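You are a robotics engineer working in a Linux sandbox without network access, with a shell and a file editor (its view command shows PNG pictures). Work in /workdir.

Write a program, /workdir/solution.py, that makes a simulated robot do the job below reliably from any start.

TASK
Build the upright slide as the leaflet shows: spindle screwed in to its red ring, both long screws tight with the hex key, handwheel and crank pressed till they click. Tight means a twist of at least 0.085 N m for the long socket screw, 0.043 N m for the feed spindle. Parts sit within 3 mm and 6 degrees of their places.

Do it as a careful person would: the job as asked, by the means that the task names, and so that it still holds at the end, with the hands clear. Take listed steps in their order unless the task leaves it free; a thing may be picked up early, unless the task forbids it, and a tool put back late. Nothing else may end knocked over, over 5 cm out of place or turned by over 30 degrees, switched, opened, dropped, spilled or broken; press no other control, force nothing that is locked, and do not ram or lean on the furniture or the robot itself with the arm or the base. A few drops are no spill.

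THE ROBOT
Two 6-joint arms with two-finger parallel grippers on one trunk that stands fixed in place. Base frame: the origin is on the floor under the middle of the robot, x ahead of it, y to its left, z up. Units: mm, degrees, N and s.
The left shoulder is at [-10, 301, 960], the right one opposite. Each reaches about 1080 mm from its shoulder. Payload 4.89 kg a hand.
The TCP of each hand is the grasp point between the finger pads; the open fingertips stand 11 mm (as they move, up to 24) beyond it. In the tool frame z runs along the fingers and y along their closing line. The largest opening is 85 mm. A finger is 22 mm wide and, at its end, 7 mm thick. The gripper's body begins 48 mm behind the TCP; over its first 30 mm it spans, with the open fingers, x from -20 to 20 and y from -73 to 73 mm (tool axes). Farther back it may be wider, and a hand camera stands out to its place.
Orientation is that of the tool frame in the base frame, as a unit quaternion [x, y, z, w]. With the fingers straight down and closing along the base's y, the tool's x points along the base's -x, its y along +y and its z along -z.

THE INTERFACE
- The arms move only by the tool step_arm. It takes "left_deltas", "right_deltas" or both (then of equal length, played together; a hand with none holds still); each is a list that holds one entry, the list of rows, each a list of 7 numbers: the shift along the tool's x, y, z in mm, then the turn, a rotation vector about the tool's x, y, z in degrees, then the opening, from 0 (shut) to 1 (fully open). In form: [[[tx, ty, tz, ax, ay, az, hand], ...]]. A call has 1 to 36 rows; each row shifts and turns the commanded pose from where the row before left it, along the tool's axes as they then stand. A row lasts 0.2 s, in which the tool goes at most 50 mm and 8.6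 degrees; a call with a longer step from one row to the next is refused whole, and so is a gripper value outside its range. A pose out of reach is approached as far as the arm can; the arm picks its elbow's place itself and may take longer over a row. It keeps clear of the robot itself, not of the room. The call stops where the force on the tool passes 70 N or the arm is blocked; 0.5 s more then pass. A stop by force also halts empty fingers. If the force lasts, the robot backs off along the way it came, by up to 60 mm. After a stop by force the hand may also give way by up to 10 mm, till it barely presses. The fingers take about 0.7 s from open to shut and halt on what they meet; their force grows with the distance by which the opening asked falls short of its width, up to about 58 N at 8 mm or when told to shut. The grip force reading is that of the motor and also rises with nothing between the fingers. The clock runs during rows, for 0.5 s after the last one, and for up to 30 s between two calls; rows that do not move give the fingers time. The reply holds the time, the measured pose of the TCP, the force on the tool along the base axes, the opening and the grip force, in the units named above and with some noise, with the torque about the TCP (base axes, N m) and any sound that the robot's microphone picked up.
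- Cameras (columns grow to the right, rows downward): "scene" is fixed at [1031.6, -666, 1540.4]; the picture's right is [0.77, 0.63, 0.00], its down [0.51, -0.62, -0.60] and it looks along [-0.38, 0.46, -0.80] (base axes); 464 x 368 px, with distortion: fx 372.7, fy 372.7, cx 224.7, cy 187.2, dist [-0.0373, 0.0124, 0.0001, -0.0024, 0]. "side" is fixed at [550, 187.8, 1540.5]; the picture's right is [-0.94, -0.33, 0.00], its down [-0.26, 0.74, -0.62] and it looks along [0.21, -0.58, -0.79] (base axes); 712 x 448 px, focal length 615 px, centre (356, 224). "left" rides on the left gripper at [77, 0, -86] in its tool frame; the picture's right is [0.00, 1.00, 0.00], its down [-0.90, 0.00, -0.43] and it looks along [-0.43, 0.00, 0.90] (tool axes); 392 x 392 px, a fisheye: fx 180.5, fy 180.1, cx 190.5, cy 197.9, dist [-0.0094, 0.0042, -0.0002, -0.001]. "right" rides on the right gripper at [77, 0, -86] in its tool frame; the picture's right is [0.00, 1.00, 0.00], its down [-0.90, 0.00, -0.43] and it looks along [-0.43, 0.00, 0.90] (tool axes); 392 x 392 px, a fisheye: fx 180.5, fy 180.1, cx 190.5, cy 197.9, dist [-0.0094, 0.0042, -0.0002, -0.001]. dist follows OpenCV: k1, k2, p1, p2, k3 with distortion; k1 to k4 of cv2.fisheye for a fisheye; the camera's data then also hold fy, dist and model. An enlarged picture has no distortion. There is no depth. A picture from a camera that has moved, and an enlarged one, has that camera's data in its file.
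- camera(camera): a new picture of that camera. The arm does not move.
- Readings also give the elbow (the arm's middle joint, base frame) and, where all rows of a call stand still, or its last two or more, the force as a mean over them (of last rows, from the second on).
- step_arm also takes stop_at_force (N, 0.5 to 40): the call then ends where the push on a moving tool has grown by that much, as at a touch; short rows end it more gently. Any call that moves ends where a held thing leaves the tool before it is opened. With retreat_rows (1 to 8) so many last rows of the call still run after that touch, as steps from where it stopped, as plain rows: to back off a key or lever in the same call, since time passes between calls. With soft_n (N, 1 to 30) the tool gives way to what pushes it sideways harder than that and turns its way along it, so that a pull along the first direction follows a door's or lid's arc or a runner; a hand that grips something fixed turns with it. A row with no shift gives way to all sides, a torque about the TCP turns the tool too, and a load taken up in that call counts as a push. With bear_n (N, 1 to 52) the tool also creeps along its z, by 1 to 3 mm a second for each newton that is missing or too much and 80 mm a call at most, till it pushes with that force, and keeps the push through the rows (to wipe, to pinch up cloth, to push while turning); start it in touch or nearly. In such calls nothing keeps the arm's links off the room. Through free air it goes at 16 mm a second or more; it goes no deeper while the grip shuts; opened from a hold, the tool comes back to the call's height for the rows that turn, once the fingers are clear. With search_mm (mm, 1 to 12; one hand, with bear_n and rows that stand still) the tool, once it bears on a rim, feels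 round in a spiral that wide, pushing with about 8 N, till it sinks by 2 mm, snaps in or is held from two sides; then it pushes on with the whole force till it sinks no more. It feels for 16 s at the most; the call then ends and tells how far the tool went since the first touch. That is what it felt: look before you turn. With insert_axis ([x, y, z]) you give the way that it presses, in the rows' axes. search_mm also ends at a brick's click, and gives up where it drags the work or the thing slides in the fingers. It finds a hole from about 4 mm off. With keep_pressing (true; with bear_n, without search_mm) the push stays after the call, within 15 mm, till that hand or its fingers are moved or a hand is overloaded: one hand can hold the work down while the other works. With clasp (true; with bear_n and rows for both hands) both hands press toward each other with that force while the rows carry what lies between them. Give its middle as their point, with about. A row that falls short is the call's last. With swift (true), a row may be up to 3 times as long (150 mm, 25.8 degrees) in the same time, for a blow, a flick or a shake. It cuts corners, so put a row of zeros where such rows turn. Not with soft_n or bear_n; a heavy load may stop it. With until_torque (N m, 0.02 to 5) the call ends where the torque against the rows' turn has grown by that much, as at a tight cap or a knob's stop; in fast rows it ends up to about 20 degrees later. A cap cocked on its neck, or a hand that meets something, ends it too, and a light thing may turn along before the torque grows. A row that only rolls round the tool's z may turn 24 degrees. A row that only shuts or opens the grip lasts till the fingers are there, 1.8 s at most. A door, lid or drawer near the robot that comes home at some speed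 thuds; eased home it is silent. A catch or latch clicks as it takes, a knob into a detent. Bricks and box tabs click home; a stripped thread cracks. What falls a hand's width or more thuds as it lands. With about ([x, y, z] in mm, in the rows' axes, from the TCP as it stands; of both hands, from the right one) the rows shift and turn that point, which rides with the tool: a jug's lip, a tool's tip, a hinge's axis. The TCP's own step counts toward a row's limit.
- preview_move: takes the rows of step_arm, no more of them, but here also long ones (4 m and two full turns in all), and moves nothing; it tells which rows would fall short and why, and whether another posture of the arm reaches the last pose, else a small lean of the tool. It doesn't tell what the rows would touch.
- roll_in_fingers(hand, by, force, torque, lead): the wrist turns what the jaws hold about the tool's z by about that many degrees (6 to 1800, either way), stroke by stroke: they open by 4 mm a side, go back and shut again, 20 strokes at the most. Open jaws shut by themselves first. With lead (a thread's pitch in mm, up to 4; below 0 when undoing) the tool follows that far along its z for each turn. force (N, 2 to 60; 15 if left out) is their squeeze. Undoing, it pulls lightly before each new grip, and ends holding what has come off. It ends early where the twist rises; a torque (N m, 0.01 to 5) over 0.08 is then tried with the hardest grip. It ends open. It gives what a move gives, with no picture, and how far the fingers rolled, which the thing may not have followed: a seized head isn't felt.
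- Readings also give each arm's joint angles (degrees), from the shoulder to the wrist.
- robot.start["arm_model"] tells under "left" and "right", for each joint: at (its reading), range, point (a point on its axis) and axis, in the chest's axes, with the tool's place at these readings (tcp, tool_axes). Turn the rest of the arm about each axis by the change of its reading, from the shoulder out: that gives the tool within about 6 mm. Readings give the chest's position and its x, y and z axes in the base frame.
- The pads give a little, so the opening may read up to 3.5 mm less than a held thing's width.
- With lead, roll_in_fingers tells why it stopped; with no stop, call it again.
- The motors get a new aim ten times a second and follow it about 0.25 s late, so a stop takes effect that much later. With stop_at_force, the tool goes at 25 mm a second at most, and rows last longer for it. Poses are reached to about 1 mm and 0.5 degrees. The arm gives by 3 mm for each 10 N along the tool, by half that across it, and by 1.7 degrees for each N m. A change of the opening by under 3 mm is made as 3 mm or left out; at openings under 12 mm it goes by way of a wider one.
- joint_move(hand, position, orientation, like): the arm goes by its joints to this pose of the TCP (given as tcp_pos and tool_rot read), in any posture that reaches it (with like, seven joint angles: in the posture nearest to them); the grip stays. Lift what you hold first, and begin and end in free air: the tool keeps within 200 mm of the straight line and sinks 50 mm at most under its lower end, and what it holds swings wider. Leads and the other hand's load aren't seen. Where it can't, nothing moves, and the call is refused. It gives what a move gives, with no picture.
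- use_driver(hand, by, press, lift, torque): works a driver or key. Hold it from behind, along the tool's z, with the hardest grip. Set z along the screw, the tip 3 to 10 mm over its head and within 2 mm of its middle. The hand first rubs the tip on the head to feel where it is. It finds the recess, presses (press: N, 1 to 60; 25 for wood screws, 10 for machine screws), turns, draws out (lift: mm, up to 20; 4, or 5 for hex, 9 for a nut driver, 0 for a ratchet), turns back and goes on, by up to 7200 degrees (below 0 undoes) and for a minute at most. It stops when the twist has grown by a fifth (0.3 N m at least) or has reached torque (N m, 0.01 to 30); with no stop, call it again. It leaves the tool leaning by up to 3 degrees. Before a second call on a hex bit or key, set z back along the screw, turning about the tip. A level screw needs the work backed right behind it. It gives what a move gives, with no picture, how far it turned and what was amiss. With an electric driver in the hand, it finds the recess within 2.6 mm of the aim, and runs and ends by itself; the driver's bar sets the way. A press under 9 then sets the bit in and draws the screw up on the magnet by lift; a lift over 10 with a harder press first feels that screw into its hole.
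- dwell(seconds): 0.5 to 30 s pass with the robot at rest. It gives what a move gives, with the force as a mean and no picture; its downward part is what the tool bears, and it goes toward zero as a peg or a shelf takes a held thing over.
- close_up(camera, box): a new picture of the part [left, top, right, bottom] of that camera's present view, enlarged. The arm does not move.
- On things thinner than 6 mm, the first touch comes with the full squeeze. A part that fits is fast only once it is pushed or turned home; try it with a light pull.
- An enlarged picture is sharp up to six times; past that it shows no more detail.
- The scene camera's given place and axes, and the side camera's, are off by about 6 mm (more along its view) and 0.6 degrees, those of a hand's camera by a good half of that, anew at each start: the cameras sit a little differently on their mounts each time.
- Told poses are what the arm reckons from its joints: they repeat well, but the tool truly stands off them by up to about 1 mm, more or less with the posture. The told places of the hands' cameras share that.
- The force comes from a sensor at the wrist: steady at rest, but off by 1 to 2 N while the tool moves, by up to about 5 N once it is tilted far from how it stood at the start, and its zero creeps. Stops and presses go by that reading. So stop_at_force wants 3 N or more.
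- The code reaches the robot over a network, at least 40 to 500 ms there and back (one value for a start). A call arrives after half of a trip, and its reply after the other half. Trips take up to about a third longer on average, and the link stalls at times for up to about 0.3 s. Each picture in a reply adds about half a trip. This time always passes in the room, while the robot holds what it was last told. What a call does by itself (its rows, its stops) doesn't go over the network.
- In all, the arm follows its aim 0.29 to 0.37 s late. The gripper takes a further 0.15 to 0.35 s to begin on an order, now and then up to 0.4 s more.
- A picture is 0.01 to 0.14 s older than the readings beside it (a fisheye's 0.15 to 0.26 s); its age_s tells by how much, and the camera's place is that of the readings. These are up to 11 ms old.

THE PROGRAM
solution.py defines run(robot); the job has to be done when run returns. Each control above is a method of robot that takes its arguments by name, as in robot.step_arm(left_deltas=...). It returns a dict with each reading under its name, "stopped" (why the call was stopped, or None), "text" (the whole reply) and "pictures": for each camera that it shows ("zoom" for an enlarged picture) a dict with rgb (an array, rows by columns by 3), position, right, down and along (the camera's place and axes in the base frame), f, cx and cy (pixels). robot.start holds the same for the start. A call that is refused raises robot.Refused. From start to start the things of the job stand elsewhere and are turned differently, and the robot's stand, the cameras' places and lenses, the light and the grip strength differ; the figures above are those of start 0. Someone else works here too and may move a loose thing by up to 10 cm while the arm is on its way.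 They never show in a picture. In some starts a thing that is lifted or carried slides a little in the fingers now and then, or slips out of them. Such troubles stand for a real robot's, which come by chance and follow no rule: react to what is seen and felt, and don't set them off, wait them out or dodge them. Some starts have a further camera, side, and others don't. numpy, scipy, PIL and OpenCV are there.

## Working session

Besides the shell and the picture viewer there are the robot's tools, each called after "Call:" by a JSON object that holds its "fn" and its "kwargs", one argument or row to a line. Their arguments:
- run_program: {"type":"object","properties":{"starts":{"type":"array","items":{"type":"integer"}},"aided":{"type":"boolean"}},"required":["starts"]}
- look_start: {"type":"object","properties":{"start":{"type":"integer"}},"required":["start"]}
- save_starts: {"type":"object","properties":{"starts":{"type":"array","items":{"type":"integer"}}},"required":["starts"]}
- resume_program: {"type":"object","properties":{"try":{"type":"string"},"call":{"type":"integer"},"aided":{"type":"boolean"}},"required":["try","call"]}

Start 0 reads:
time: 0.0
left_tcp_pos: [559.5, -27.8, 1028.2]
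left_tool_rot: [0.0, 1.0, -0.001, 0.0]
left_ft_force: [0.0, 0.0, 0.0]
left_torque: [0.0, 0.0, 0.0]
left_gripper_width: 85.3
left_grasp_force: 0.1
left_joint angles: [30.3, 24.0, 0.0, 77.4, 101.4, 89.9, 30.3]
left_elbow: [205.8, 327.1, 1348.0]
right_tcp_pos: [522.8, -485.3, 1048.3]
right_tool_rot: [0.0, 1.0, 0.001, -0.001]
right_ft_force: [0.0, 0.0, 0.0]
right_torque: [0.0, 0.0, 0.0]
right_gripper_width: 85.3
right_grasp_force: 0.1
right_joint angles: [-24.7, -4.4, 0.0, 108.1, 103.6, 89.9, -24.7]
right_elbow: [33.9, -400.2, 1383.9]
chest position: [-0.2, 0.1, 960.0]
chest axes: [[1.0, 0.0, 0.0], [0.0, 1.0, 0.0], [0.0, 0.0, 1.0]]
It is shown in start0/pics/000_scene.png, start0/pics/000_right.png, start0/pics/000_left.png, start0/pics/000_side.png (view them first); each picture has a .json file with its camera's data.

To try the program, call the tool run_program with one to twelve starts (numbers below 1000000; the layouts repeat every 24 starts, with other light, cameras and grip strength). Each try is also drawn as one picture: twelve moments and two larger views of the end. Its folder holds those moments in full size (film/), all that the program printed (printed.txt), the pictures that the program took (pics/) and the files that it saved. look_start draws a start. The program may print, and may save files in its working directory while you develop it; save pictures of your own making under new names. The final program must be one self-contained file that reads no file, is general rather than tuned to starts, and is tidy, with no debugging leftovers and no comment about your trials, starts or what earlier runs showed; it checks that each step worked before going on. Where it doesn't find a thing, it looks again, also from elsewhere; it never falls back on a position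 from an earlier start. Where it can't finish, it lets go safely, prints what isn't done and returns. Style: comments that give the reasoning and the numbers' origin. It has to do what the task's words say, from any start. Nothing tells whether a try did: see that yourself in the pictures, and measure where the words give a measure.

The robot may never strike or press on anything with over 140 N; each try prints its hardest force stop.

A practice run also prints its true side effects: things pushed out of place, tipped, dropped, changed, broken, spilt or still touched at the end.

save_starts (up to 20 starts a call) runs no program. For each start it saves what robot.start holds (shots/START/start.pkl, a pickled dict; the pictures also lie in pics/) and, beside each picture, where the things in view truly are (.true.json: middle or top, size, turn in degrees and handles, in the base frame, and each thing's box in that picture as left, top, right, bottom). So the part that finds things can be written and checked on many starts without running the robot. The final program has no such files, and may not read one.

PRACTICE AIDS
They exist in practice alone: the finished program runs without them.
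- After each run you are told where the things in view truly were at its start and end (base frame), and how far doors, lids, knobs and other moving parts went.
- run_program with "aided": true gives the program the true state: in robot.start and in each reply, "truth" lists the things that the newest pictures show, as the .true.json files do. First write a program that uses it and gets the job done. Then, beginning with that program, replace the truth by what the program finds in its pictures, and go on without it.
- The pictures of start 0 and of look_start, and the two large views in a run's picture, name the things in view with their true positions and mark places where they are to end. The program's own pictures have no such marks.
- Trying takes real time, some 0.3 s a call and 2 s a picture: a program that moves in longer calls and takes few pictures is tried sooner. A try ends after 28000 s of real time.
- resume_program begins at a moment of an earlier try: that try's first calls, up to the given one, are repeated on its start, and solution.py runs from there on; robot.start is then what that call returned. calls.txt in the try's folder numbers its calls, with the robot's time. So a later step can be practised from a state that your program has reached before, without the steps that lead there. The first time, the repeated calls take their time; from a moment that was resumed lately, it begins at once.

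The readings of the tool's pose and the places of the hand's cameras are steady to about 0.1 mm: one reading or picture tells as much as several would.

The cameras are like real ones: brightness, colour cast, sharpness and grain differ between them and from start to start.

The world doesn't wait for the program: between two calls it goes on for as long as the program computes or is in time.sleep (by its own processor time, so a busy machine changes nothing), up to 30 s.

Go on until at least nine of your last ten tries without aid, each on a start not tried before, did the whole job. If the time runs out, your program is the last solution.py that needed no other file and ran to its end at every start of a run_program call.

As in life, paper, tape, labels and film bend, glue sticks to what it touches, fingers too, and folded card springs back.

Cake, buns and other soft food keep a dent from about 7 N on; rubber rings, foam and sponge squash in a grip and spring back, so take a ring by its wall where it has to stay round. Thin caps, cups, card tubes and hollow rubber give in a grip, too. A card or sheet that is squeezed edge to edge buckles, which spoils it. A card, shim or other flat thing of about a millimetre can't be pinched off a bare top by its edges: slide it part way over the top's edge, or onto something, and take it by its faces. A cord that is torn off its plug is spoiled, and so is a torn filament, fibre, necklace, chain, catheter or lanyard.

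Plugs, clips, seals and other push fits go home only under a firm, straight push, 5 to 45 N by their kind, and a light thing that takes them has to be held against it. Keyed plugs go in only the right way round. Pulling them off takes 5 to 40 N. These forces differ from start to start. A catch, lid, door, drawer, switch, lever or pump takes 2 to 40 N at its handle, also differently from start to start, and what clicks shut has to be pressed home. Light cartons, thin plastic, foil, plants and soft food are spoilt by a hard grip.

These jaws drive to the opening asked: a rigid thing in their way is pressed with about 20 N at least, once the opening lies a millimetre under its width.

```bash
cd /workdir; ls -laR . | head -50; for f in start0/pics/*.json; do echo $f; cat $f; echo; done; nproc; free -g
```

```text
.:
total 16
drwxr-xr-x  4 agent agent 4096 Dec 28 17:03 .
drwxr-xr-x 22 root  root  4096 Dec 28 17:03 ..
drwxr-xr-x  2 agent agent 4096 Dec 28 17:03 pics
drwxr-xr-x  3 agent agent 4096 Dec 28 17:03 start0

./pics:
total 8
drwxr-xr-x 2 agent agent 4096 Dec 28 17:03 .
drwxr-xr-x 4 agent agent 4096 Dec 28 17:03 ..

./start0:
total 12
drwxr-xr-x 3 agent agent 4096 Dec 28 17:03 .
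drwxr-xr-x 4 agent agent 4096 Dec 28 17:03 ..
drwxr-xr-x 2 agent agent 4096 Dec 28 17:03 pics

./start0/pics:
total 1216
drwxr-xr-x 2 agent agent   4096 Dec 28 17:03 .
drwxr-xr-x 3 agent agent   4096 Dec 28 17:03 ..
-rw-r--r-- 1 agent agent    271 Jan  1  1970 000_left.json
-rw-r--r-- 1 agent agent 208439 Jan  1  1970 000_left.png
-rw-r--r-- 1 agent agent    270 Jan  1  1970 000_right.json
-rw-r--r-- 1 agent agent 204962 Jan  1  1970 000_right.png
-rw-r--r-- 1 agent agent    274 Jan  1  1970 000_scene.json
-rw-r--r-- 1 agent agent 275353 Jan  1  1970 000_scene.png
-rw-r--r-- 1 agent agent    197 Jan  1  1970 000_side.json
-rw-r--r-- 1 agent agent 521996 Jan  1  1970 000_side.png
start0/pics/000_left.json
{"position": [482.5, -27.1, 1114.2], "right": [0.0003, 1.0, -0.0019], "down": [0.9032, 0.0005, 0.4294], "along": [0.4294, -0.0019, -0.9032], "f": 180.5, "cx": 190.5, "cy": 197.9, "fy": 180.1, "dist": [-0.0094, 0.0042, -0.0002, -0.001], "model": "fisheye", "age_s": 0.231}
start0/pics/000_right.json
{"position": [445.9, -485.8, 1134.1], "right": [0.0001, 1.0, 0.002], "down": [0.9039, -0.0009, 0.4278], "along": [0.4278, 0.0018, -0.9039], "f": 180.5, "cx": 190.5, "cy": 197.9, "fy": 180.1, "dist": [-0.0094, 0.0042, -0.0002, -0.001], "model": "fisheye", "age_s": 0.186}
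start0/pics/000_scene.json
{"position": [1031.6, -666.0, 1540.4], "right": [0.7742, 0.6329, 0.0], "down": [0.5077, -0.6211, -0.597], "along": [-0.3779, 0.4622, -0.8022], "f": 372.7, "cx": 224.7, "cy": 187.2, "fy": 372.7, "dist": [-0.0373, 0.0124, 0.0001, -0.0024, 0], "model": "radial", "age_s": 0.04}
start0/pics/000_side.json
{"position": [550.0, 187.8, 1540.5], "right": [-0.9427, -0.3336, 0.0], "down": [-0.2627, 0.7422, -0.6165], "along": [0.2057, -0.5812, -0.7873], "f": 615.4, "cx": 356.0, "cy": 224.0, "age_s": 0.021}
2
               total        used        free      shared  buff/cache   available
Mem:               3           0           3           0           0           3
Swap:              0           0           0
```

View /workdir/start0/pics/000_scene.png

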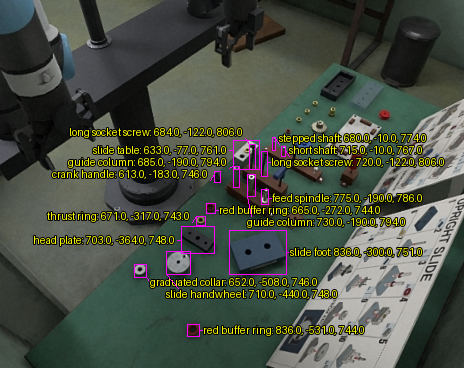

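View /workdir/start0/pics/000_side.png

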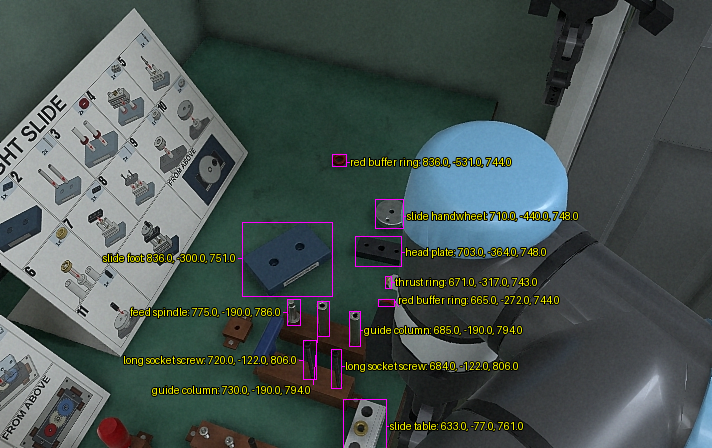

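View /workdir/start0/pics/000_left.png

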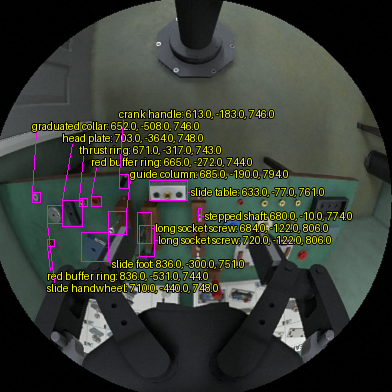

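View /workdir/start0/pics/000_right.png

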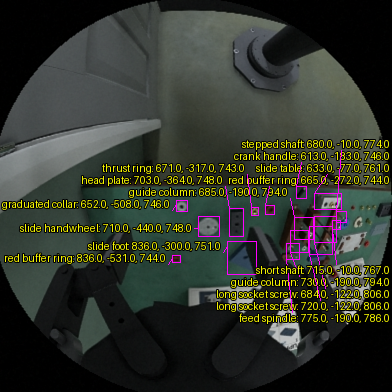

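Call:
{"fn": "save_starts", "kwargs": {
  "starts": [0,1,2,3,4,5,6,7,8,9,10,11,12,13,14,15,16,17,18,19]
}}

```text
shots/0: start.pkl, pics/000_scene.true.json, pics/000_right.true.json, pics/000_left.true.json, pics/000_side.true.json
shots/1: start.pkl, pics/000_scene.true.json, pics/000_right.true.json, pics/000_left.true.json, pics/000_side.true.json
shots/2: start.pkl, pics/000_scene.true.json, pics/000_right.true.json, pics/000_left.true.json, pics/000_side.true.json
shots/3: start.pkl, pics/000_scene.true.json, pics/000_right.true.json, pics/000_left.true.json, pics/000_side.true.json
shots/4: start.pkl, pics/000_scene.true.json, pics/000_right.true.json, pics/000_left.true.json, pics/000_side.true.json
shots/5: start.pkl, pics/000_scene.true.json, pics/000_right.true.json, pics/000_left.true.json, pics/000_side.true.json
shots/6: start.pkl, pics/000_scene.true.json, pics/000_right.true.json, pics/000_left.true.json, pics/000_side.true.json
shots/7: start.pkl, pics/000_scene.true.json, pics/000_right.true.json, pics/000_left.true.json, pics/000_side.true.json
shots/8: start.pkl, pics/000_scene.true.json, pics/000_right.true.json, pics/000_left.true.json, pics/000_side.true.json
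shots/9: start.pkl, pics/000_scene.true.json, pics/000_right.true.json, pics/000_left.true.json, pics/000_side.true.json
shots/10: start.pkl, pics/000_scene.true.json, pics/000_right.true.json, pics/000_left.true.json, pics/000_side.true.json
shots/11: start.pkl, pics/000_scene.true.json, pics/000_right.true.json, pics/000_left.true.json, pics/000_side.true.json
shots/12: start.pkl, pics/000_scene.true.json, pics/000_right.true.json, pics/000_left.true.json, pics/000_side.true.json
shots/13: start.pkl, pics/000_scene.true.json, pics/000_right.true.json, pics/000_left.true.json, pics/000_side.true.json
shots/14: start.pkl, pics/000_scene.true.json, pics/000_right.true.json, pics/000_left.true.json, pics/000_side.true.json
shots/15: start.pkl, pics/000_scene.true.json, pics/000_right.true.json, pics/000_left.true.json, pics/000_side.true.json
shots/16: start.pkl, pics/000_scene.true.json, pics/000_right.true.json, pics/000_left.true.json, pics/000_side.true.json
shots/17: start.pkl, pics/000_scene.true.json, pics/000_right.true.json, pics/000_left.true.json, pics/000_side.true.json
shots/18: start.pkl, pics/000_scene.true.json, pics/000_right.true.json, pics/000_left.true.json, pics/000_side.true.json
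shots/19: start.pkl, pics/000_scene.true.json, pics/000_right.true.json, pics/000_left.true.json, pics/000_side.true.json
```

Call:
{"fn": "save_starts", "kwargs": {
  "starts": [20,21,22,23]
}}

```text
shots/20: start.pkl, pics/000_scene.true.json, pics/000_right.true.json, pics/000_left.true.json, pics/000_side.true.json
shots/21: start.pkl, pics/000_scene.true.json, pics/000_right.true.json, pics/000_left.true.json, pics/000_side.true.json
shots/22: start.pkl, pics/000_scene.true.json, pics/000_right.true.json, pics/000_left.true.json, pics/000_side.true.json
shots/23: start.pkl, pics/000_scene.true.json, pics/000_right.true.json, pics/000_left.true.json, pics/000_side.true.json
```

```bash
cd /workdir; ls shots/0 shots/0/pics; cat shots/0/pics/000_scene.true.json; echo; python3 -c "
import pickle
d=pickle.load(open('shots/0/start.pkl','rb'))
for k,v in d.items():
    if k=='pictures':
        for c,p in v.items(): print(c,{kk:(vv if kk!='rgb' else vv.shape) for kk,vv in p.items()})
    else: print(k,':',v)
"; python3 --version; pip list 2>/dev/null
```

```text
shots/0:
pics
start.pkl

shots/0/pics:
000_left.json
000_left.png
000_left.true.json
000_right.json
000_right.png
000_right.true.json
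000_scene.json
000_scene.png
000_scene.true.json
000_side.json
000_side.png
000_side.true.json
{"time_s": 0.0, "things": [{"name": "slide foot", "centre": [836.0, -300.0, 751.0], "size": [116.0, 76.0, 22.0], "yaw": 58.0, "tilt": 0, "foot_top_z": [740.0, 762.0], "box": [229, 230, 286, 274]}, {"name": "guide column", "centre": [685.0, -190.0, 794.0], "size": [14.0, 13.0, 100.0], "yaw": -90.0, "tilt": 0, "foot_top_z": [744.0, 844.0], "box": [233, 166, 239, 187]}, {"name": "red buffer ring", "centre": [665.0, -272.0, 744.0], "size": [24.0, 23.0, 8.0], "yaw": 32.0, "tilt": 0, "foot_top_z": [740.0, 748.0], "box": [206, 203, 215, 213]}, {"name": "guide column", "centre": [730.0, -190.0, 794.0], "size": [14.0, 13.0, 100.0], "yaw": -90.0, "tilt": 0, "foot_top_z": [744.0, 844.0], "box": [247, 174, 255, 196]}, {"name": "red buffer ring", "centre": [836.0, -531.0, 744.0], "size": [24.0, 23.0, 8.0], "yaw": -68.0, "tilt": 0, "foot_top_z": [740.0, 748.0], "box": [187, 324, 199, 336]}, {"name": "slide table", "centre": [633.0, -77.0, 761.0], "size": [76.0, 34.0, 42.0], "yaw": -90.0, "tilt": 0, "foot_top_z": [740.0, 782.0], "box": [233, 140, 259, 169]}, {"name": "thrust ring", "centre": [671.0, -317.0, 743.0], "size": [20.0, 19.0, 7.0], "yaw": 68.0, "tilt": 0, "foot_top_z": [740.0, 747.0], "box": [196, 216, 205, 225]}, {"name": "head plate", "centre": [703.0, -364.0, 748.0], "size": [76.0, 32.0, 16.0], "yaw": -175.0, "tilt": 0, "foot_top_z": [740.0, 756.0], "box": [181, 226, 214, 253]}, {"name": "graduated collar", "centre": [652.0, -508.0, 746.0], "size": [26.0, 25.0, 12.0], "yaw": -6.0, "tilt": 0, "foot_top_z": [740.0, 752.0], "box": [134, 264, 146, 277]}, {"name": "long socket screw", "centre": [684.0, -122.0, 806.0], "size": [10.0, 10.0, 124.0], "yaw": -90.0, "tilt": 2, "foot_top_z":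 [744.0, 868.0], "box": [249, 144, 255, 169]}, {"name": "long socket screw", "centre": [720.0, -122.0, 806.0], "size": [10.0, 10.0, 124.0], "yaw": -90.0, "tilt": 2, "foot_top_z": [744.0, 868.0], "box": [261, 151, 267, 176]}, {"name": "feed spindle", "centre": [775.0, -190.0, 786.0], "size": [18.0, 18.0, 85.0], "yaw": -90.0, "tilt": 0, "foot_top_z": [744.0, 829.0], "box": [261, 189, 268, 204]}, {"name": "slide handwheel", "centre": [710.0, -440.0, 748.0], "size": [54.0, 54.0, 16.0], "yaw": 87.0, "tilt": 0, "foot_top_z": [740.0, 756.0], "box": [166, 251, 190, 274]}, {"name": "crank handle", "centre": [613.0, -183.0, 746.0], "size": [13.0, 13.0, 36.0], "yaw": 57.0, "tilt": 90, "foot_top_z": [740.0, 753.0], "box": [214, 171, 220, 182]}, {"name": "stepped shaft", "centre": [680.0, -10.0, 774.0], "size": [8.0, 8.0, 60.0], "yaw": -90.0, "tilt": 0, "foot_top_z": [744.0, 804.0], "box": [272, 137, 275, 150]}, {"name": "short shaft", "centre": [715.0, -10.0, 767.0], "size": [8.0, 8.0, 46.0], "yaw": -90.0, "tilt": 0, "foot_top_z": [744.0, 790.0], "box": [281, 146, 285, 156]}]}
stopped : None
text : time: 0.0
left_tcp_pos: [559.5, -27.8, 1028.2]
left_tool_rot: [0.0, 1.0, -0.001, 0.0]
left_ft_force: [0.0, 0.0, 0.0]
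left_torque: [0.0, 0.0, 0.0]
left_gripper_width: 85.3
left_grasp_force: 0.1
left_joint angles: [30.3, 24.0, 0.0, 77.4, 101.4, 89.9, 30.3]
left_elbow: [205.8, 327.1, 1348.0]
right_tcp_pos: [522.8, -485.3, 1048.3]
right_tool_rot: [0.0, 1.0, 0.001, -0.001]
right_ft_force: [0.0, 0.0, 0.0]
right_torque: [0.0, 0.0, 0.0]
right_gripper_width: 85.3
right_grasp_force: 0.1
right_joint angles: [-24.7, -4.4, 0.0, 108.1, 103.6, 89.9, -24.7]
right_elbow: [33.9, -400.2, 1383.9]
chest position: [-0.2, 0.1, 960.0]
chest axes: [[1.0, 0.0, 0.0], [0.0, 1.0, 0.0], [0.0, 0.0, 1.0]]
time : 0.0
left_tcp_pos : [559.5, -27.8, 1028.2]
left_tool_rot : [0.0, 1.0, -0.001, 0.0]
left_ft_force : [0.0, 0.0, 0.0]
left_torque : [0.0, 0.0, 0.0]
left_gripper_width : 85.3
left_grasp_force : 0.1
left_joint angles : [30.3, 24.0, 0.0, 77.4, 101.4, 89.9, 30.3]
left_elbow : [205.8, 327.1, 1348.0]
right_tcp_pos : [522.8, -485.3, 1048.3]
right_tool_rot : [0.0, 1.0, 0.001, -0.001]
right_ft_force : [0.0, 0.0, 0.0]
right_torque : [0.0, 0.0, 0.0]
right_gripper_width : 85.3
right_grasp_force : 0.1
right_joint angles : [-24.7, -4.4, 0.0, 108.1, 103.6, 89.9, -24.7]
right_elbow : [33.9, -400.2, 1383.9]
chest position : [-0.2, 0.1, 960.0]
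chest axes : [[1.0, 0.0, 0.0], [0.0, 1.0, 0.0], [0.0, 0.0, 1.0]]
scene {'position': array([1031.6, -666. , 1540.4]), 'right': array([0.7742, 0.6329, 0.    ]), 'down': array([ 0.5077, -0.6211, -0.597 ]), 'along': array([-0.3779,  0.4622, -0.8022]), 'f': 372.7, 'cx': 224.7, 'cy': 187.2, 'fy': 372.7, 'dist': array([-0.0373,  0.0124,  0.0001, -0.0024,  0.    ]), 'model': 'radial', 'age_s': 0.04, 'rgb': (368, 464, 3)}
right {'position': array([ 445.9, -485.8, 1134.1]), 'right': array([1.e-04, 1.e+00, 2.e-03]), 'down': array([ 9.039e-01, -9.000e-04,  4.278e-01]), 'along': array([ 0.4278,  0.0018, -0.9039]), 'f': 180.5, 'cx': 190.5, 'cy': 197.9, 'fy': 180.1, 'dist': array([-0.0094,  0.0042, -0.0002, -0.001 ]), 'model': 'fisheye', 'age_s': 0.186, 'rgb': (392, 392, 3)}
left {'position': array([ 482.5,  -27.1, 1114.2]), 'right': array([ 3.0e-04,  1.0e+00, -1.9e-03]), 'down': array([9.032e-01, 5.000e-04, 4.294e-01]), 'along': array([ 0.4294, -0.0019, -0.9032]), 'f': 180.5, 'cx': 190.5, 'cy': 197.9, 'fy': 180.1, 'dist': array([-0.0094,  0.0042, -0.0002, -0.001 ]), 'model': 'fisheye', 'age_s': 0.231, 'rgb': (392, 392, 3)}
side {'position': array([ 550. ,  187.8, 1540.5]), 'right': array([-0.9427, -0.3336,  0.    ]), 'down': array([-0.2627,  0.7422, -0.6165]), 'along': array([ 0.2057, -0.5812, -0.7873]), 'f': 615.4, 'cx': 356.0, 'cy': 224.0, 'age_s': 0.021, 'rgb': (448, 712, 3)}
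arm_model : {'left': {'at': [30.33, 24.03, 0.0, 77.4, 101.42, 89.91, 30.32], 'range': [[-170.0, 170.0], [-95.0, 112.0], [0.0, 0.0], [2.0, 164.0], [-66.0, 273.0], [-170.0, 170.0], [-175.0, 175.0]], 'point': [[60.0, 420.0, 0.0], [-9.7, 300.9, 0.0], [-9.7, 300.9, 0.0], [205.9, 326.5, 388.2], [537.5, 132.5, 310.5], [473.4, 22.9, 310.5], [559.6, -27.7, 210.5]], 'axis': [[0.0, 0.0, -1.0], [0.505, 0.8631, 0.0], [0.0, 0.0, 0.0], [0.505, 0.8631, 0.0], [-0.505, -0.8631, 0.0], [0.8631, -0.505, -0.0001], [0.0009, 0.0013, 1.0]], 'slides': [False, False, False, False, False, False, False], 'tcp': [559.5, -27.9, 68.4], 'tool_axes': [[-1.0, 0.0001, 0.0009], [0.0001, 1.0, -0.0013], [-0.0009, -0.0013, -1.0]]}, 'right': {'at': [-24.73, -4.36, 0.0, 108.12, 103.6, 89.93, -24.72], 'range': [[-170.0, 170.0], [-95.0, 112.0], [0.0, 0.0], [2.0, 164.0], [-66.0, 273.0], [-170.0, 170.0], [-175.0, 175.0]], 'point': [[60.0, -420.0, 0.0], [117.7, -294.7, 0.0], [117.7, -294.7, 0.0], [33.6, -400.1, 423.8], [379.4, -559.4, 330.5], [432.6, -444.1, 330.5], [523.2, -485.7, 230.2]], 'axis': [[0.0, 0.0, 1.0], [0.4184, 0.9083, 0.0], [0.0, 0.0, 0.0], [0.4184, 0.9083, 0.0], [-0.4184, -0.9083, 0.0], [-0.9083, 0.4184, 0.003], [-0.0022, 0.0023, -1.0]], 'slides': [False, False, False, False, False, False, False], 'tcp': [522.9, -485.4, 88.2], 'tool_axes': [[-1.0, 0.0001, 0.0022], [0.0001, 1.0, 0.0023], [-0.0022, 0.0023, -1.0]]}}
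Python 3.13.15
```

```bash
cd /workdir; cat > solution.py <<'EOF'
def run(robot):
    for cam, box in [("side",[0,0,250,330]),("side",[0,100,120,220]),("side",[100,10,220,130]),("side",[130,100,250,220]),("side",[0,200,120,320]),("side",[80,170,200,290]),
                     ("side",[230,210,350,330]),("side",[330,190,450,310]),("side",[240,290,400,448]),
                     ("scene",[190,120,300,230]),("scene",[130,200,290,340]),("scene",[270,180,464,368])]:
        r = robot.close_up(camera=cam, box=box)
        print(r["text"], {k:(v if k!='rgb' else v.shape) for k,v in r["pictures"]["zoom"].items()})
EOF
python3 -c "
import json,glob
for s in range(24):
    seen={}
    for f in sorted(glob.glob(f'shots/{s}/pics/*.true.json')):
        for t in json.load(open(f))['things']:
            seen[(t['name'],tuple(t['centre']))]=t
    print('START',s,[f.split('_')[1].split('.')[0] for f in sorted(glob.glob(f'shots/{s}/pics/*.true.json'))])
    for k in sorted(seen): 
        t=seen[k]; print('   ',t['name'],t['centre'],t['yaw'],t['tilt'], t['size'] if s<3 else '')
"
```

```text
START 0 ['left', 'right', 'scene', 'side']
    crank handle [613.0, -183.0, 746.0] 57.0 90 [13.0, 13.0, 36.0]
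    feed spindle [775.0, -190.0, 786.0] -90.0 0 [18.0, 18.0, 85.0]
    graduated collar [652.0, -508.0, 746.0] -6.0 0 [26.0, 25.0, 12.0]
    guide column [685.0, -190.0, 794.0] -90.0 0 [14.0, 13.0, 100.0]
    guide column [730.0, -190.0, 794.0] -90.0 0 [14.0, 13.0, 100.0]
    head plate [703.0, -364.0, 748.0] -175.0 0 [76.0, 32.0, 16.0]
    long socket screw [684.0, -122.0, 806.0] -90.0 2 [10.0, 10.0, 124.0]
    long socket screw [720.0, -122.0, 806.0] -90.0 2 [10.0, 10.0, 124.0]
    red buffer ring [665.0, -272.0, 744.0] 32.0 0 [24.0, 23.0, 8.0]
    red buffer ring [836.0, -531.0, 744.0] -68.0 0 [24.0, 23.0, 8.0]
    short shaft [715.0, -10.0, 767.0] -90.0 0 [8.0, 8.0, 46.0]
    slide foot [836.0, -300.0, 751.0] 58.0 0 [116.0, 76.0, 22.0]
    slide handwheel [710.0, -440.0, 748.0] 87.0 0 [54.0, 54.0, 16.0]
    slide table [633.0, -77.0, 761.0] -90.0 0 [76.0, 34.0, 42.0]
    stepped shaft [680.0, -10.0, 774.0] -90.0 0 [8.0, 8.0, 60.0]
    thrust ring [671.0, -317.0, 743.0] 68.0 0 [20.0, 19.0, 7.0]
START 1 ['left', 'right', 'scene', 'side']
    crank handle [724.0, -195.0, 746.0] 115.0 90 [13.0, 13.0, 36.0]
    feed spindle [825.0, -90.0, 786.0] -90.0 0 [18.0, 18.0, 85.0]
    graduated collar [926.0, -404.0, 746.0] 179.0 0 [26.0, 25.0, 12.0]
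    guide column [735.0, -90.0, 794.0] -90.0 0 [14.0, 13.0, 100.0]
    guide column [780.0, -90.0, 794.0] -90.0 0 [14.0, 13.0, 100.0]
    head plate [745.0, -310.0, 748.0] -180.0 0 [76.0, 32.0, 16.0]
    long socket screw [734.0, -22.0, 806.0] -90.0 2 [10.0, 10.0, 124.0]
    long socket screw [770.0, -22.0, 806.0] -90.0 2 [10.0, 10.0, 124.0]
    red buffer ring [670.0, -341.0, 744.0] -8.0 0 [24.0, 23.0, 8.0]
    red buffer ring [807.0, -153.0, 744.0] -26.0 0 [24.0, 23.0, 8.0]
    short shaft [765.0, 90.0, 767.0] -90.0 0 [8.0, 8.0, 46.0]
    slide foot [874.0, -286.0, 751.0] 123.0 0 [116.0, 76.0, 22.0]
    slide handwheel [766.0, -417.0, 748.0] 80.0 0 [54.0, 54.0, 16.0]
    slide table [680.0, -104.0, 761.0] 87.0 0 [76.0, 34.0, 42.0]
    stepped shaft [730.0, 90.0, 774.0] -90.0 0 [8.0, 8.0, 60.0]
    thrust ring [673.0, -8.0, 743.0] 109.0 0 [20.0, 19.0, 7.0]
START 2 ['left', 'right', 'scene', 'side']
    crank handle [711.0, -266.0, 746.0] 143.0 90 [13.0, 13.0, 36.0]
    feed spindle [825.0, -140.0, 786.0] -90.0 0 [18.0, 18.0, 85.0]
    graduated collar [936.0, -263.0, 746.0] -53.0 0 [26.0, 25.0, 12.0]
    guide column [735.0, -140.0, 794.0] -90.0 0 [14.0, 13.0, 100.0]
    guide column [780.0, -140.0, 794.0] -90.0 0 [14.0, 13.0, 100.0]
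    head plate [793.0, -503.0, 748.0] 45.0 0 [76.0, 32.0, 16.0]
    long socket screw [734.0, -72.0, 806.0] -90.0 2 [10.0, 10.0, 124.0]
    long socket screw [770.0, -72.0, 806.0] -90.0 2 [10.0, 10.0, 124.0]
    red buffer ring [710.0, -214.0, 744.0] 98.0 0 [24.0, 23.0, 8.0]
    red buffer ring [713.0, -21.0, 744.0] 145.0 0 [24.0, 23.0, 8.0]
    short shaft [765.0, 40.0, 767.0] -90.0 0 [8.0, 8.0, 46.0]
    slide foot [798.0, -270.0, 751.0] -83.0 0 [116.0, 76.0, 22.0]
    slide handwheel [917.0, -397.0, 748.0] 75.0 0 [54.0, 54.0, 16.0]
    slide table [769.0, -398.0, 761.0] 8.0 0 [76.0, 34.0, 42.0]
    stepped shaft [730.0, 40.0, 774.0] -90.0 0 [8.0, 8.0, 60.0]
    thrust ring [998.0, -238.0, 743.0] 171.0 0 [20.0, 19.0, 7.0]
START 3 ['left', 'right', 'scene', 'side']
    blue hex key [776.0, -72.0, 797.0] -90.0 0 
    crank handle [825.0, -153.0, 746.0] 149.0 90 
    feed spindle [775.0, -140.0, 786.0] -90.0 0 
    graduated collar [628.0, -136.0, 746.0] 157.0 0 
    guide column [685.0, -140.0, 794.0] -90.0 0 
    guide column [730.0, -140.0, 794.0] -90.0 0 
    head plate [758.0, -521.0, 748.0] -169.0 0 
    long socket screw [684.0, -72.0, 806.0] -90.0 2 
    long socket screw [720.0, -72.0, 806.0] -90.0 2 
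    red buffer ring [748.0, -464.0, 744.0] -135.0 0 
    red buffer ring [912.0, -231.0, 744.0] -168.0 0 
    slide foot [830.0, -309.0, 751.0] 88.0 0 
    slide handwheel [900.0, -436.0, 748.0] 97.0 0 
    slide table [711.0, -263.0, 761.0] -43.0 0 
    stepped shaft [680.0, 40.0, 774.0] -90.0 0 
    thrust ring [927.0, -345.0, 743.0] 96.0 0 
START 4 ['left', 'right', 'scene', 'side']
    crank handle [761.0, -186.0, 746.0] 118.0 90 
    feed spindle [825.0, -90.0, 786.0] -90.0 0 
    graduated collar [900.0, -130.0, 746.0] 130.0 0 
    guide column [735.0, -90.0, 794.0] -90.0 0 
    guide column [780.0, -90.0, 794.0] -90.0 0 
    head plate [736.0, -396.0, 748.0] 21.0 0 
    long socket screw [734.0, -22.0, 806.0] -90.0 2 
    long socket screw [770.0, -22.0, 806.0] -90.0 2 
    red buffer ring [720.0, 30.0, 744.0] -52.0 0 
    red buffer ring [980.0, 3.0, 744.0] 46.0 0 
    short shaft [765.0, 90.0, 767.0] -90.0 0 
    slide foot [871.0, -299.0, 751.0] 28.0 0 
    slide handwheel [903.0, -448.0, 748.0] -51.0 0 
    slide table [715.0, -280.0, 761.0] 147.0 0 
    stepped shaft [730.0, 90.0, 774.0] -90.0 0 
    thrust ring [767.0, 25.0, 743.0] 10.0 0 
START 5 ['left', 'right', 'scene', 'side']
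    crank handle [737.0, -13.0, 746.0] -87.0 90 
    feed spindle [775.0, -140.0, 786.0] -90.0 0 
    gear spacer [670.0, 140.0, 744.0] -90.0 0 
    graduated collar [902.0, -313.0, 746.0] -165.0 0 
    guide column [685.0, -140.0, 794.0] -90.0 0 
    guide column [730.0, -140.0, 794.0] -90.0 0 
    head plate [835.0, -380.0, 748.0] -70.0 0 
    long socket screw [684.0, -72.0, 806.0] -90.0 2 
    long socket screw [720.0, -72.0, 806.0] -90.0 2 
    red buffer ring [620.0, -124.0, 744.0] 29.0 0 
    red buffer ring [810.0, -459.0, 744.0] 175.0 0 
    slide foot [794.0, -253.0, 751.0] 115.0 0 
    slide handwheel [706.0, -402.0, 748.0] -31.0 0 
    slide table [668.0, -273.0, 761.0] 82.0 0 
    stepped shaft [680.0, 40.0, 774.0] -90.0 0 
    thrust ring [954.0, -94.0, 743.0] -54.0 0 
START 6 ['left', 'right', 'scene', 'side']
    crank handle [770.0, -306.0, 746.0] -50.0 90 
    feed spindle [825.0, -140.0, 786.0] -90.0 0 
    gear spacer [720.0, 140.0, 744.0] -90.0 0 
    graduated collar [799.0, -558.0, 746.0] -52.0 0 
    guide column [735.0, -140.0, 794.0] -90.0 0 
    guide column [780.0, -140.0, 794.0] -90.0 0 
    head plate [832.0, -470.0, 748.0] -91.0 0 
    long socket screw [734.0, -72.0, 806.0] -90.0 2 
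    long socket screw [770.0, -72.0, 806.0] -90.0 2 
    red buffer ring [796.0, -5.0, 744.0] 137.0 0 
    red buffer ring [906.0, 1.0, 744.0] 69.0 0 
    slide foot [894.0, -271.0, 751.0] 86.0 0 
    slide handwheel [729.0, -412.0, 748.0] 97.0 0 
    slide table [741.0, -231.0, 761.0] -107.0 0 
    stepped shaft [730.0, 40.0, 774.0] -90.0 0 
    thrust ring [974.0, -203.0, 743.0] -149.0 0 
START 7 ['left', 'right', 'scene', 'side']
    crank handle [742.0, -207.0, 746.0] 58.0 90 
    feed spindle [825.0, -140.0, 786.0] -90.0 0 
    gear spacer [720.0, 140.0, 744.0] -90.0 0 
    graduated collar [931.0, -427.0, 746.0] -14.0 0 
    guide column [735.0, -140.0, 794.0] -90.0 0 
    guide column [780.0, -140.0, 794.0] -90.0 0 
    head plate [720.0, -468.0, 748.0] -30.0 0 
    long socket screw [734.0, -72.0, 806.0] -90.0 2 
    long socket screw [770.0, -72.0, 806.0] -90.0 2 
    red buffer ring [694.0, -2.0, 744.0] -48.0 0 
    red buffer ring [699.0, -333.0, 744.0] 178.0 0 
    slide foot [896.0, -283.0, 751.0] -31.0 0 
    slide handwheel [848.0, -433.0, 748.0] -118.0 0 
    slide table [749.0, -265.0, 761.0] -13.0 0 
    stepped shaft [730.0, 40.0, 774.0] -90.0 0 
    thrust ring [973.0, -112.0, 743.0] 58.0 0 
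START 8 ['left', 'right', 'scene', 'side']
    blue hex key [876.0, -22.0, 797.0] -90.0 0 
    crank handle [742.0, 36.0, 746.0] -22.0 90 
    feed spindle [875.0, -90.0, 786.0] -90.0 0 
    graduated collar [919.0, -328.0, 746.0] -165.0 0 
    guide column [785.0, -90.0, 794.0] -90.0 0 
    guide column [830.0, -90.0, 794.0] -90.0 0 
    head plate [789.0, -213.0, 748.0] -145.0 0 
    long socket screw [784.0, -22.0, 806.0] -90.0 2 
    long socket screw [820.0, -22.0, 806.0] -90.0 2 
    red buffer ring [913.0, -390.0, 744.0] -161.0 0 
    red buffer ring [977.0, 44.0, 744.0] 112.0 0 
    slide foot [784.0, -338.0, 751.0] 5.0 0 
    slide handwheel [891.0, -215.0, 748.0] 179.0 0 
    slide table [995.0, -193.0, 761.0] -101.0 0 
    stepped shaft [780.0, 90.0, 774.0] -90.0 0 
    thrust ring [917.0, -442.0, 743.0] 60.0 0 
START 9 ['left', 'right', 'scene', 'side']
    crank handle [928.0, -214.0, 746.0] -178.0 90 
    feed spindle [875.0, -190.0, 786.0] -90.0 0 
    gear spacer [770.0, 90.0, 744.0] -90.0 0 
    graduated collar [760.0, -390.0, 746.0] -108.0 0 
    guide column [785.0, -190.0, 794.0] -90.0 0 
    guide column [830.0, -190.0, 794.0] -90.0 0 
    head plate [799.0, -509.0, 748.0] -97.0 0 
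    long socket screw [784.0, -122.0, 806.0] -90.0 2 
    long socket screw [820.0, -122.0, 806.0] -90.0 2 
    red buffer ring [811.0, -65.0, 744.0] -154.0 0 
    red buffer ring [879.0, -259.0, 744.0] -79.0 0 
    slide foot [954.0, -349.0, 751.0] -85.0 0 
    slide handwheel [937.0, -474.0, 748.0] -39.0 0 
    slide table [852.0, -360.0, 761.0] -103.0 0 
    stepped shaft [780.0, -10.0, 774.0] -90.0 0 
    thrust ring [743.0, -295.0, 743.0] 64.0 0 
START 10 ['left', 'right', 'scene', 'side']
    blue hex key [529.0, 568.0, 797.0] -45.0 0 
    crank handle [575.0, 649.0, 747.0] -30.0 90 
    feed spindle [576.0, 520.0, 786.0] -45.0 0 
    graduated collar [782.0, 501.0, 746.0] 15.0 0 
    guide column [513.0, 456.0, 794.0] -45.0 0 
    guide column [545.0, 488.0, 794.0] -45.0 0 
    head plate [669.0, 277.0, 748.0] -65.0 0 
    long socket screw [464.0, 503.0, 806.0] -45.0 2 
    long socket screw [489.0, 529.0, 806.0] -45.0 2 
    red buffer ring [627.0, 461.0, 744.0] 75.0 0 
    red buffer ring [816.0, 312.0, 744.0] -121.0 0 
    slide foot [719.0, 414.0, 751.0] -58.0 0 
    slide handwheel [869.0, 251.0, 748.0] 136.0 0 
    slide table [552.0, 374.0, 761.0] 6.0 0 
    stepped shaft [382.0, 580.0, 774.0] -45.0 0 
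    thrust ring [704.0, 578.0, 743.0] -21.0 0 
START 11 ['left', 'right', 'scene', 'side']
    crank handle [733.0, -142.0, 746.0] 34.0 90 
    feed spindle [875.0, -90.0, 786.0] -90.0 0 
    gear spacer [770.0, 190.0, 744.0] -90.0 0 
    graduated collar [1045.0, -169.0, 746.0] 116.0 0 
    guide column [785.0, -90.0, 794.0] -90.0 0 
    guide column [830.0, -90.0, 794.0] -90.0 0 
    head plate [799.0, -354.0, 748.0] 102.0 0 
    long socket screw [784.0, -22.0, 806.0] -90.0 2 
    long socket screw [820.0, -22.0, 806.0] -90.0 2 
    red buffer ring [753.0, 53.0, 744.0] 22.0 0 
    red buffer ring [1049.0, -228.0, 744.0] -178.0 0 
    slide foot [917.0, -218.0, 751.0] 55.0 0 
    slide handwheel [937.0, -400.0, 748.0] 4.0 0 
    slide table [796.0, -204.0, 761.0] 172.0 0 
    stepped shaft [780.0, 90.0, 774.0] -90.0 0 
    thrust ring [731.0, -266.0, 743.0] -74.0 0 
START 12 ['left', 'right', 'scene', 'side']
    crank handle [761.0, 33.0, 746.0] 0.0 90 
    feed spindle [875.0, -90.0, 786.0] -90.0 0 
    gear spacer [770.0, 190.0, 744.0] -90.0 0 
    graduated collar [868.0, -305.0, 746.0] 37.0 0 
    guide column [785.0, -90.0, 794.0] -90.0 0 
    guide column [830.0, -90.0, 794.0] -90.0 0 
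    head plate [930.0, -460.0, 748.0] 9.0 0 
    long socket screw [784.0, -22.0, 806.0] -90.0 2 
    long socket screw [820.0, -22.0, 806.0] -90.0 2 
    red buffer ring [751.0, -159.0, 744.0] -91.0 0 
    red buffer ring [969.0, 8.0, 744.0] -30.0 0 
    slide foot [885.0, -204.0, 751.0] -16.0 0 
    slide handwheel [943.0, -339.0, 748.0] 8.0 0 
    slide table [767.0, -228.0, 761.0] -115.0 0 
    stepped shaft [780.0, 90.0, 774.0] -90.0 0 
    thrust ring [919.0, 44.0, 743.0] 65.0 0 
START 13 ['left', 'right', 'scene', 'side']
    blue hex key [776.0, -72.0, 797.0] -90.0 0 
    crank handle [912.0, -108.0, 746.0] -98.0 90 
    feed spindle [775.0, -140.0, 786.0] -90.0 0 
    graduated collar [663.0, -229.0, 746.0] 73.0 0 
    guide column [685.0, -140.0, 794.0] -90.0 0 
    guide column [730.0, -140.0, 794.0] -90.0 0 
    head plate [676.0, -437.0, 748.0] 168.0 0 
    long socket screw [684.0, -72.0, 806.0] -90.0 2 
    long socket screw [720.0, -72.0, 806.0] -90.0 2 
    red buffer ring [723.0, -286.0, 744.0] 7.0 0 
    red buffer ring [869.0, -22.0, 744.0] 78.0 0 
    slide foot [866.0, -309.0, 751.0] 159.0 0 
    slide handwheel [780.0, -438.0, 748.0] -65.0 0 
    slide table [870.0, -194.0, 761.0] -133.0 0 
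    stepped shaft [680.0, 40.0, 774.0] -90.0 0 
    thrust ring [734.0, -242.0, 743.0] 67.0 0 
START 14 ['left', 'right', 'scene', 'side']
    crank handle [737.0, -349.0, 746.0] -74.0 90 
    feed spindle [775.0, -140.0, 786.0] -90.0 0 
    graduated collar [714.0, -462.0, 746.0] 91.0 0 
    guide column [685.0, -140.0, 794.0] -90.0 0 
    guide column [730.0, -140.0, 794.0] -90.0 0 
    head plate [664.0, -384.0, 748.0] 98.0 0 
    long socket screw [684.0, -72.0, 806.0] -90.0 2 
    long socket screw [720.0, -72.0, 806.0] -90.0 2 
    red buffer ring [898.0, -252.0, 744.0] -161.0 0 
    red buffer ring [908.0, -190.0, 744.0] -17.0 0 
    short shaft [715.0, 40.0, 767.0] -90.0 0 
    slide foot [826.0, -377.0, 751.0] 75.0 0 
    slide handwheel [779.0, -511.0, 748.0] 78.0 0 
    slide table [767.0, -250.0, 761.0] 175.0 0 
    stepped shaft [680.0, 40.0, 774.0] -90.0 0 
    thrust ring [679.0, -264.0, 743.0] 95.0 0 
START 15 ['left', 'right', 'scene', 'side']
    crank handle [1020.0, -118.0, 746.0] -12.0 90 
    feed spindle [875.0, -140.0, 786.0] -90.0 0 
    graduated collar [830.0, -294.0, 746.0] -38.0 0 
    guide column [785.0, -140.0, 794.0] -90.0 0 
    guide column [830.0, -140.0, 794.0] -90.0 0 
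    head plate [960.0, -523.0, 748.0] 5.0 0 
    long socket screw [784.0, -72.0, 806.0] -90.0 2 
    long socket screw [820.0, -72.0, 806.0] -90.0 2 
    red buffer ring [735.0, -368.0, 744.0] 96.0 0 
    red buffer ring [754.0, -280.0, 744.0] -72.0 0 
    short shaft [815.0, 40.0, 767.0] -90.0 0 
    slide foot [934.0, -276.0, 751.0] -73.0 0 
    slide handwheel [819.0, -378.0, 748.0] 137.0 0 
    slide table [763.0, -198.0, 761.0] 24.0 0 
    stepped shaft [780.0, 40.0, 774.0] -90.0 0 
    thrust ring [914.0, -14.0, 743.0] -57.0 0 
START 16 ['left', 'right', 'scene', 'side']
    crank handle [833.0, -251.0, 746.0] -6.0 90 
    feed spindle [775.0, -190.0, 786.0] -90.0 0 
    graduated collar [657.0, -252.0, 746.0] 98.0 0 
    guide column [685.0, -190.0, 794.0] -90.0 0 
    guide column [730.0, -190.0, 794.0] -90.0 0 
    head plate [735.0, -543.0, 748.0] 54.0 0 
    long socket screw [684.0, -122.0, 806.0] -90.0 2 
    long socket screw [720.0, -122.0, 806.0] -90.0 2 
    red buffer ring [879.0, -96.0, 744.0] -20.0 0 
    red buffer ring [885.0, -249.0, 744.0] -69.0 0 
    short shaft [715.0, -10.0, 767.0] -90.0 0 
    slide foot [807.0, -363.0, 751.0] 44.0 0 
    slide handwheel [860.0, -511.0, 748.0] 42.0 0 
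    slide table [658.0, -410.0, 761.0] -86.0 0 
    stepped shaft [680.0, -10.0, 774.0] -90.0 0 
    thrust ring [668.0, -64.0, 743.0] 82.0 0 
START 17 ['left', 'right', 'scene', 'side']
    crank handle [837.0, -258.0, 746.0] 88.0 90 
    feed spindle [775.0, -90.0, 786.0] -90.0 0 
    graduated collar [646.0, -260.0, 746.0] -167.0 0 
    guide column [685.0, -90.0, 794.0] -90.0 0 
    guide column [730.0, -90.0, 794.0] -90.0 0 
    head plate [653.0, -431.0, 748.0] -75.0 0 
    long socket screw [684.0, -22.0, 806.0] -90.0 2 
    long socket screw [720.0, -22.0, 806.0] -90.0 2 
    red buffer ring [652.0, -143.0, 744.0] -177.0 0 
    red buffer ring [815.0, -442.0, 744.0] 157.0 0 
    short shaft [715.0, 90.0, 767.0] -90.0 0 
    slide foot [880.0, -166.0, 751.0] -82.0 0 
    slide handwheel [750.0, -329.0, 748.0] 176.0 0 
    slide table [765.0, -259.0, 761.0] -177.0 0 
    stepped shaft [680.0, 90.0, 774.0] -90.0 0 
    thrust ring [874.0, 16.0, 743.0] 156.0 0 
START 18 ['left', 'right', 'scene', 'side']
    crank handle [1027.0, -126.0, 746.0] 146.0 90 Traceback (most recent call last):
  File "<string>", line 10, in <module>
    t=seen[k]; print('   ',t['name'],t['centre'],t['yaw'],t['tilt'], t['size'] if s<3 else '')
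                                                 ~^^^^^^^
KeyError: 'yaw'
```

Call:
{"fn": "run_program", "kwargs": {
  "starts": [0]
}}

```text
start 0: the program ran to its end; ended at 1 s after 12 calls; force stops 0; side effects: none; picture: runs/003_start0/film.png
truly, at the start (base frame, mm): slide foot middle [836.0, -300.0, 751.0], turned 58.0 degrees; guide column middle [685.0, -190.0, 794.0], turned -90.0 degrees; red buffer ring middle [665.0, -272.0, 744.0], turned 32.0 degrees; guide column middle [730.0, -190.0, 794.0], turned -90.0 degrees; red buffer ring middle [836.0, -531.0, 744.0], turned -68.0 degrees; slide table middle [633.0, -77.0, 761.0], turned -90.0 degrees; thrust ring middle [671.0, -317.0, 743.0], turned 68.0 degrees; head plate middle [703.0, -364.0, 748.0], turned -175.0 degrees; graduated collar middle [652.0, -508.0, 746.0], turned -6.0 degrees; long socket screw middle [684.0, -122.0, 806.0], turned -90.0 degrees; long socket screw middle [720.0, -122.0, 806.0], turned -90.0 degrees; feed spindle middle [775.0, -190.0, 786.0], turned -90.0 degrees; slide handwheel middle [710.0, -440.0, 748.0], turned 87.0 degrees; crank handle middle [613.0, -183.0, 746.0], turned 57.0 degrees; stepped shaft middle [680.0, -10.0, 774.0], turned -90.0 degrees; short shaft middle [715.0, -10.0, 767.0], turned -90.0 degrees
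truly, at the end (base frame, mm): slide foot middle [836.0, -300.0, 751.0], turned 58.0 degrees; guide column middle [685.0, -190.0, 794.0], turned -90.0 degrees; red buffer ring middle [665.0, -272.0, 744.0], turned 32.0 degrees; guide column middle [730.0, -190.0, 794.0], turned -90.0 degrees; red buffer ring middle [836.0, -531.0, 744.0], turned -68.0 degrees; slide table middle [633.0, -77.0, 761.0], turned -90.0 degrees; thrust ring middle [671.0, -317.0, 743.0], turned 68.0 degrees; head plate middle [703.0, -364.0, 748.0], turned -175.0 degrees; graduated collar middle [652.0, -508.0, 746.0], turned -6.0 degrees; long socket screw middle [684.0, -122.0, 806.0], turned -90.0 degrees; long socket screw middle [720.0, -122.0, 806.0], turned -90.0 degrees; feed spindle middle [775.0, -190.0, 786.0], turned -90.0 degrees; slide handwheel middle [710.0, -440.0, 748.0], turned 87.0 degrees; crank handle middle [613.0, -183.0, 746.0], turned 57.0 degrees; stepped shaft middle [680.0, -10.0, 774.0], turned -90.0 degrees; short shaft middle [715.0, -10.0, 767.0], turned -90.0 degrees
0.7873]), 'f': 2297.6, 'cx': 975.7, 'cy': 462.9, 'age_s': 0.029, 'rgb': (448, 712, 3)}
3.73 times; it has an f, cx and cy of its own {'position': array([ 550. ,  187.8, 1540.5]), 'right': array([-0.9427, -0.3336,  0.    ]), 'down': array([-0.2627,  0.7422, -0.6165]), 'along': array([ 0.2057, -0.5812, -0.7873]), 'f': 2297.6, 'cx': 1329.1, 'cy': 89.6, 'age_s': 0.039, 'rgb': (448, 712, 3)}
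3.73 times; it has an f, cx and cy of its own {'position': array([ 550. ,  187.8, 1540.5]), 'right': array([-0.9427, -0.3336,  0.    ]), 'down': array([-0.2627,  0.7422, -0.6165]), 'along': array([ 0.2057, -0.5812, -0.7873]), 'f': 2297.6, 'cx': 1162.4, 'cy': 201.6, 'age_s': 0.025, 'rgb': (448, 712, 3)}
3.73 times; it has an f, cx and cy of its own {'position': array([ 550. ,  187.8, 1540.5]), 'right': array([-0.9427, -0.3336,  0.    ]), 'down': array([-0.2627,  0.7422, -0.6165]), 'along': array([ 0.2057, -0.5812, -0.7873]), 'f': 2297.6, 'cx': 602.4, 'cy': 52.3, 'age_s': 0.045, 'rgb': (448, 712, 3)}
3.73 times; it has an f, cx and cy of its own {'position': array([ 550. ,  187.8, 1540.5]), 'right': array([-0.9427, -0.3336,  0.    ]), 'down': array([-0.2627,  0.7422, -0.6165]), 'along': array([ 0.2057, -0.5812, -0.7873]), 'f': 2297.6, 'cx': 229.1, 'cy': 126.9, 'age_s': 0.017, 'rgb': (448, 712, 3)}
2.84 times; it has an f, cx and cy of its own {'position': array([ 550. ,  187.8, 1540.5]), 'right': array([-0.9427, -0.3336,  0.    ]), 'down': array([-0.2627,  0.7422, -0.6165]), 'along': array([ 0.2057, -0.5812, -0.7873]), 'f': 1745.0, 'cx': 458.1, 'cy': -187.1, 'age_s': 0.027, 'rgb': (448, 712, 3)}
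3.39 times; it has an f, cx and cy of its own {'position': array([1031.6, -666. , 1540.4]), 'right': array([0.7742, 0.6329, 0.    ]), 'down': array([ 0.5077, -0.6211, -0.597 ]), 'along': array([-0.3779,  0.4622, -0.8022]), 'f': 1262.1, 'cx': 162.6, 'cy': 228.4, 'age_s': 0.042, 'rgb': (374, 464, 3)}
2.65 times; it has an f, cx and cy of its own {'position': array([1031.6, -666. , 1540.4]), 'right': array([0.7742, 0.6329, 0.    ]), 'down': array([ 0.5077, -0.6211, -0.597 ]), 'along': array([-0.3779,  0.4622, -0.8022]), 'f': 986.5, 'cx': 270.4, 'cy': -33.9, 'age_s': 0.041, 'rgb': (374, 464, 3)}
1.94 times; it has an f, cx and cy of its own {'position': array([1031.6, -666. , 1540.4]), 'right': array([0.7742, 0.6329, 0.    ]), 'down': array([ 0.5077, -0.6211, -0.597 ]), 'along': array([-0.3779,  0.4622, -0.8022]), 'f': 724.3, 'cx': -15.4, 'cy': 14.2, 'age_s': 0.027, 'rgb': (374, 464, 3)}
```

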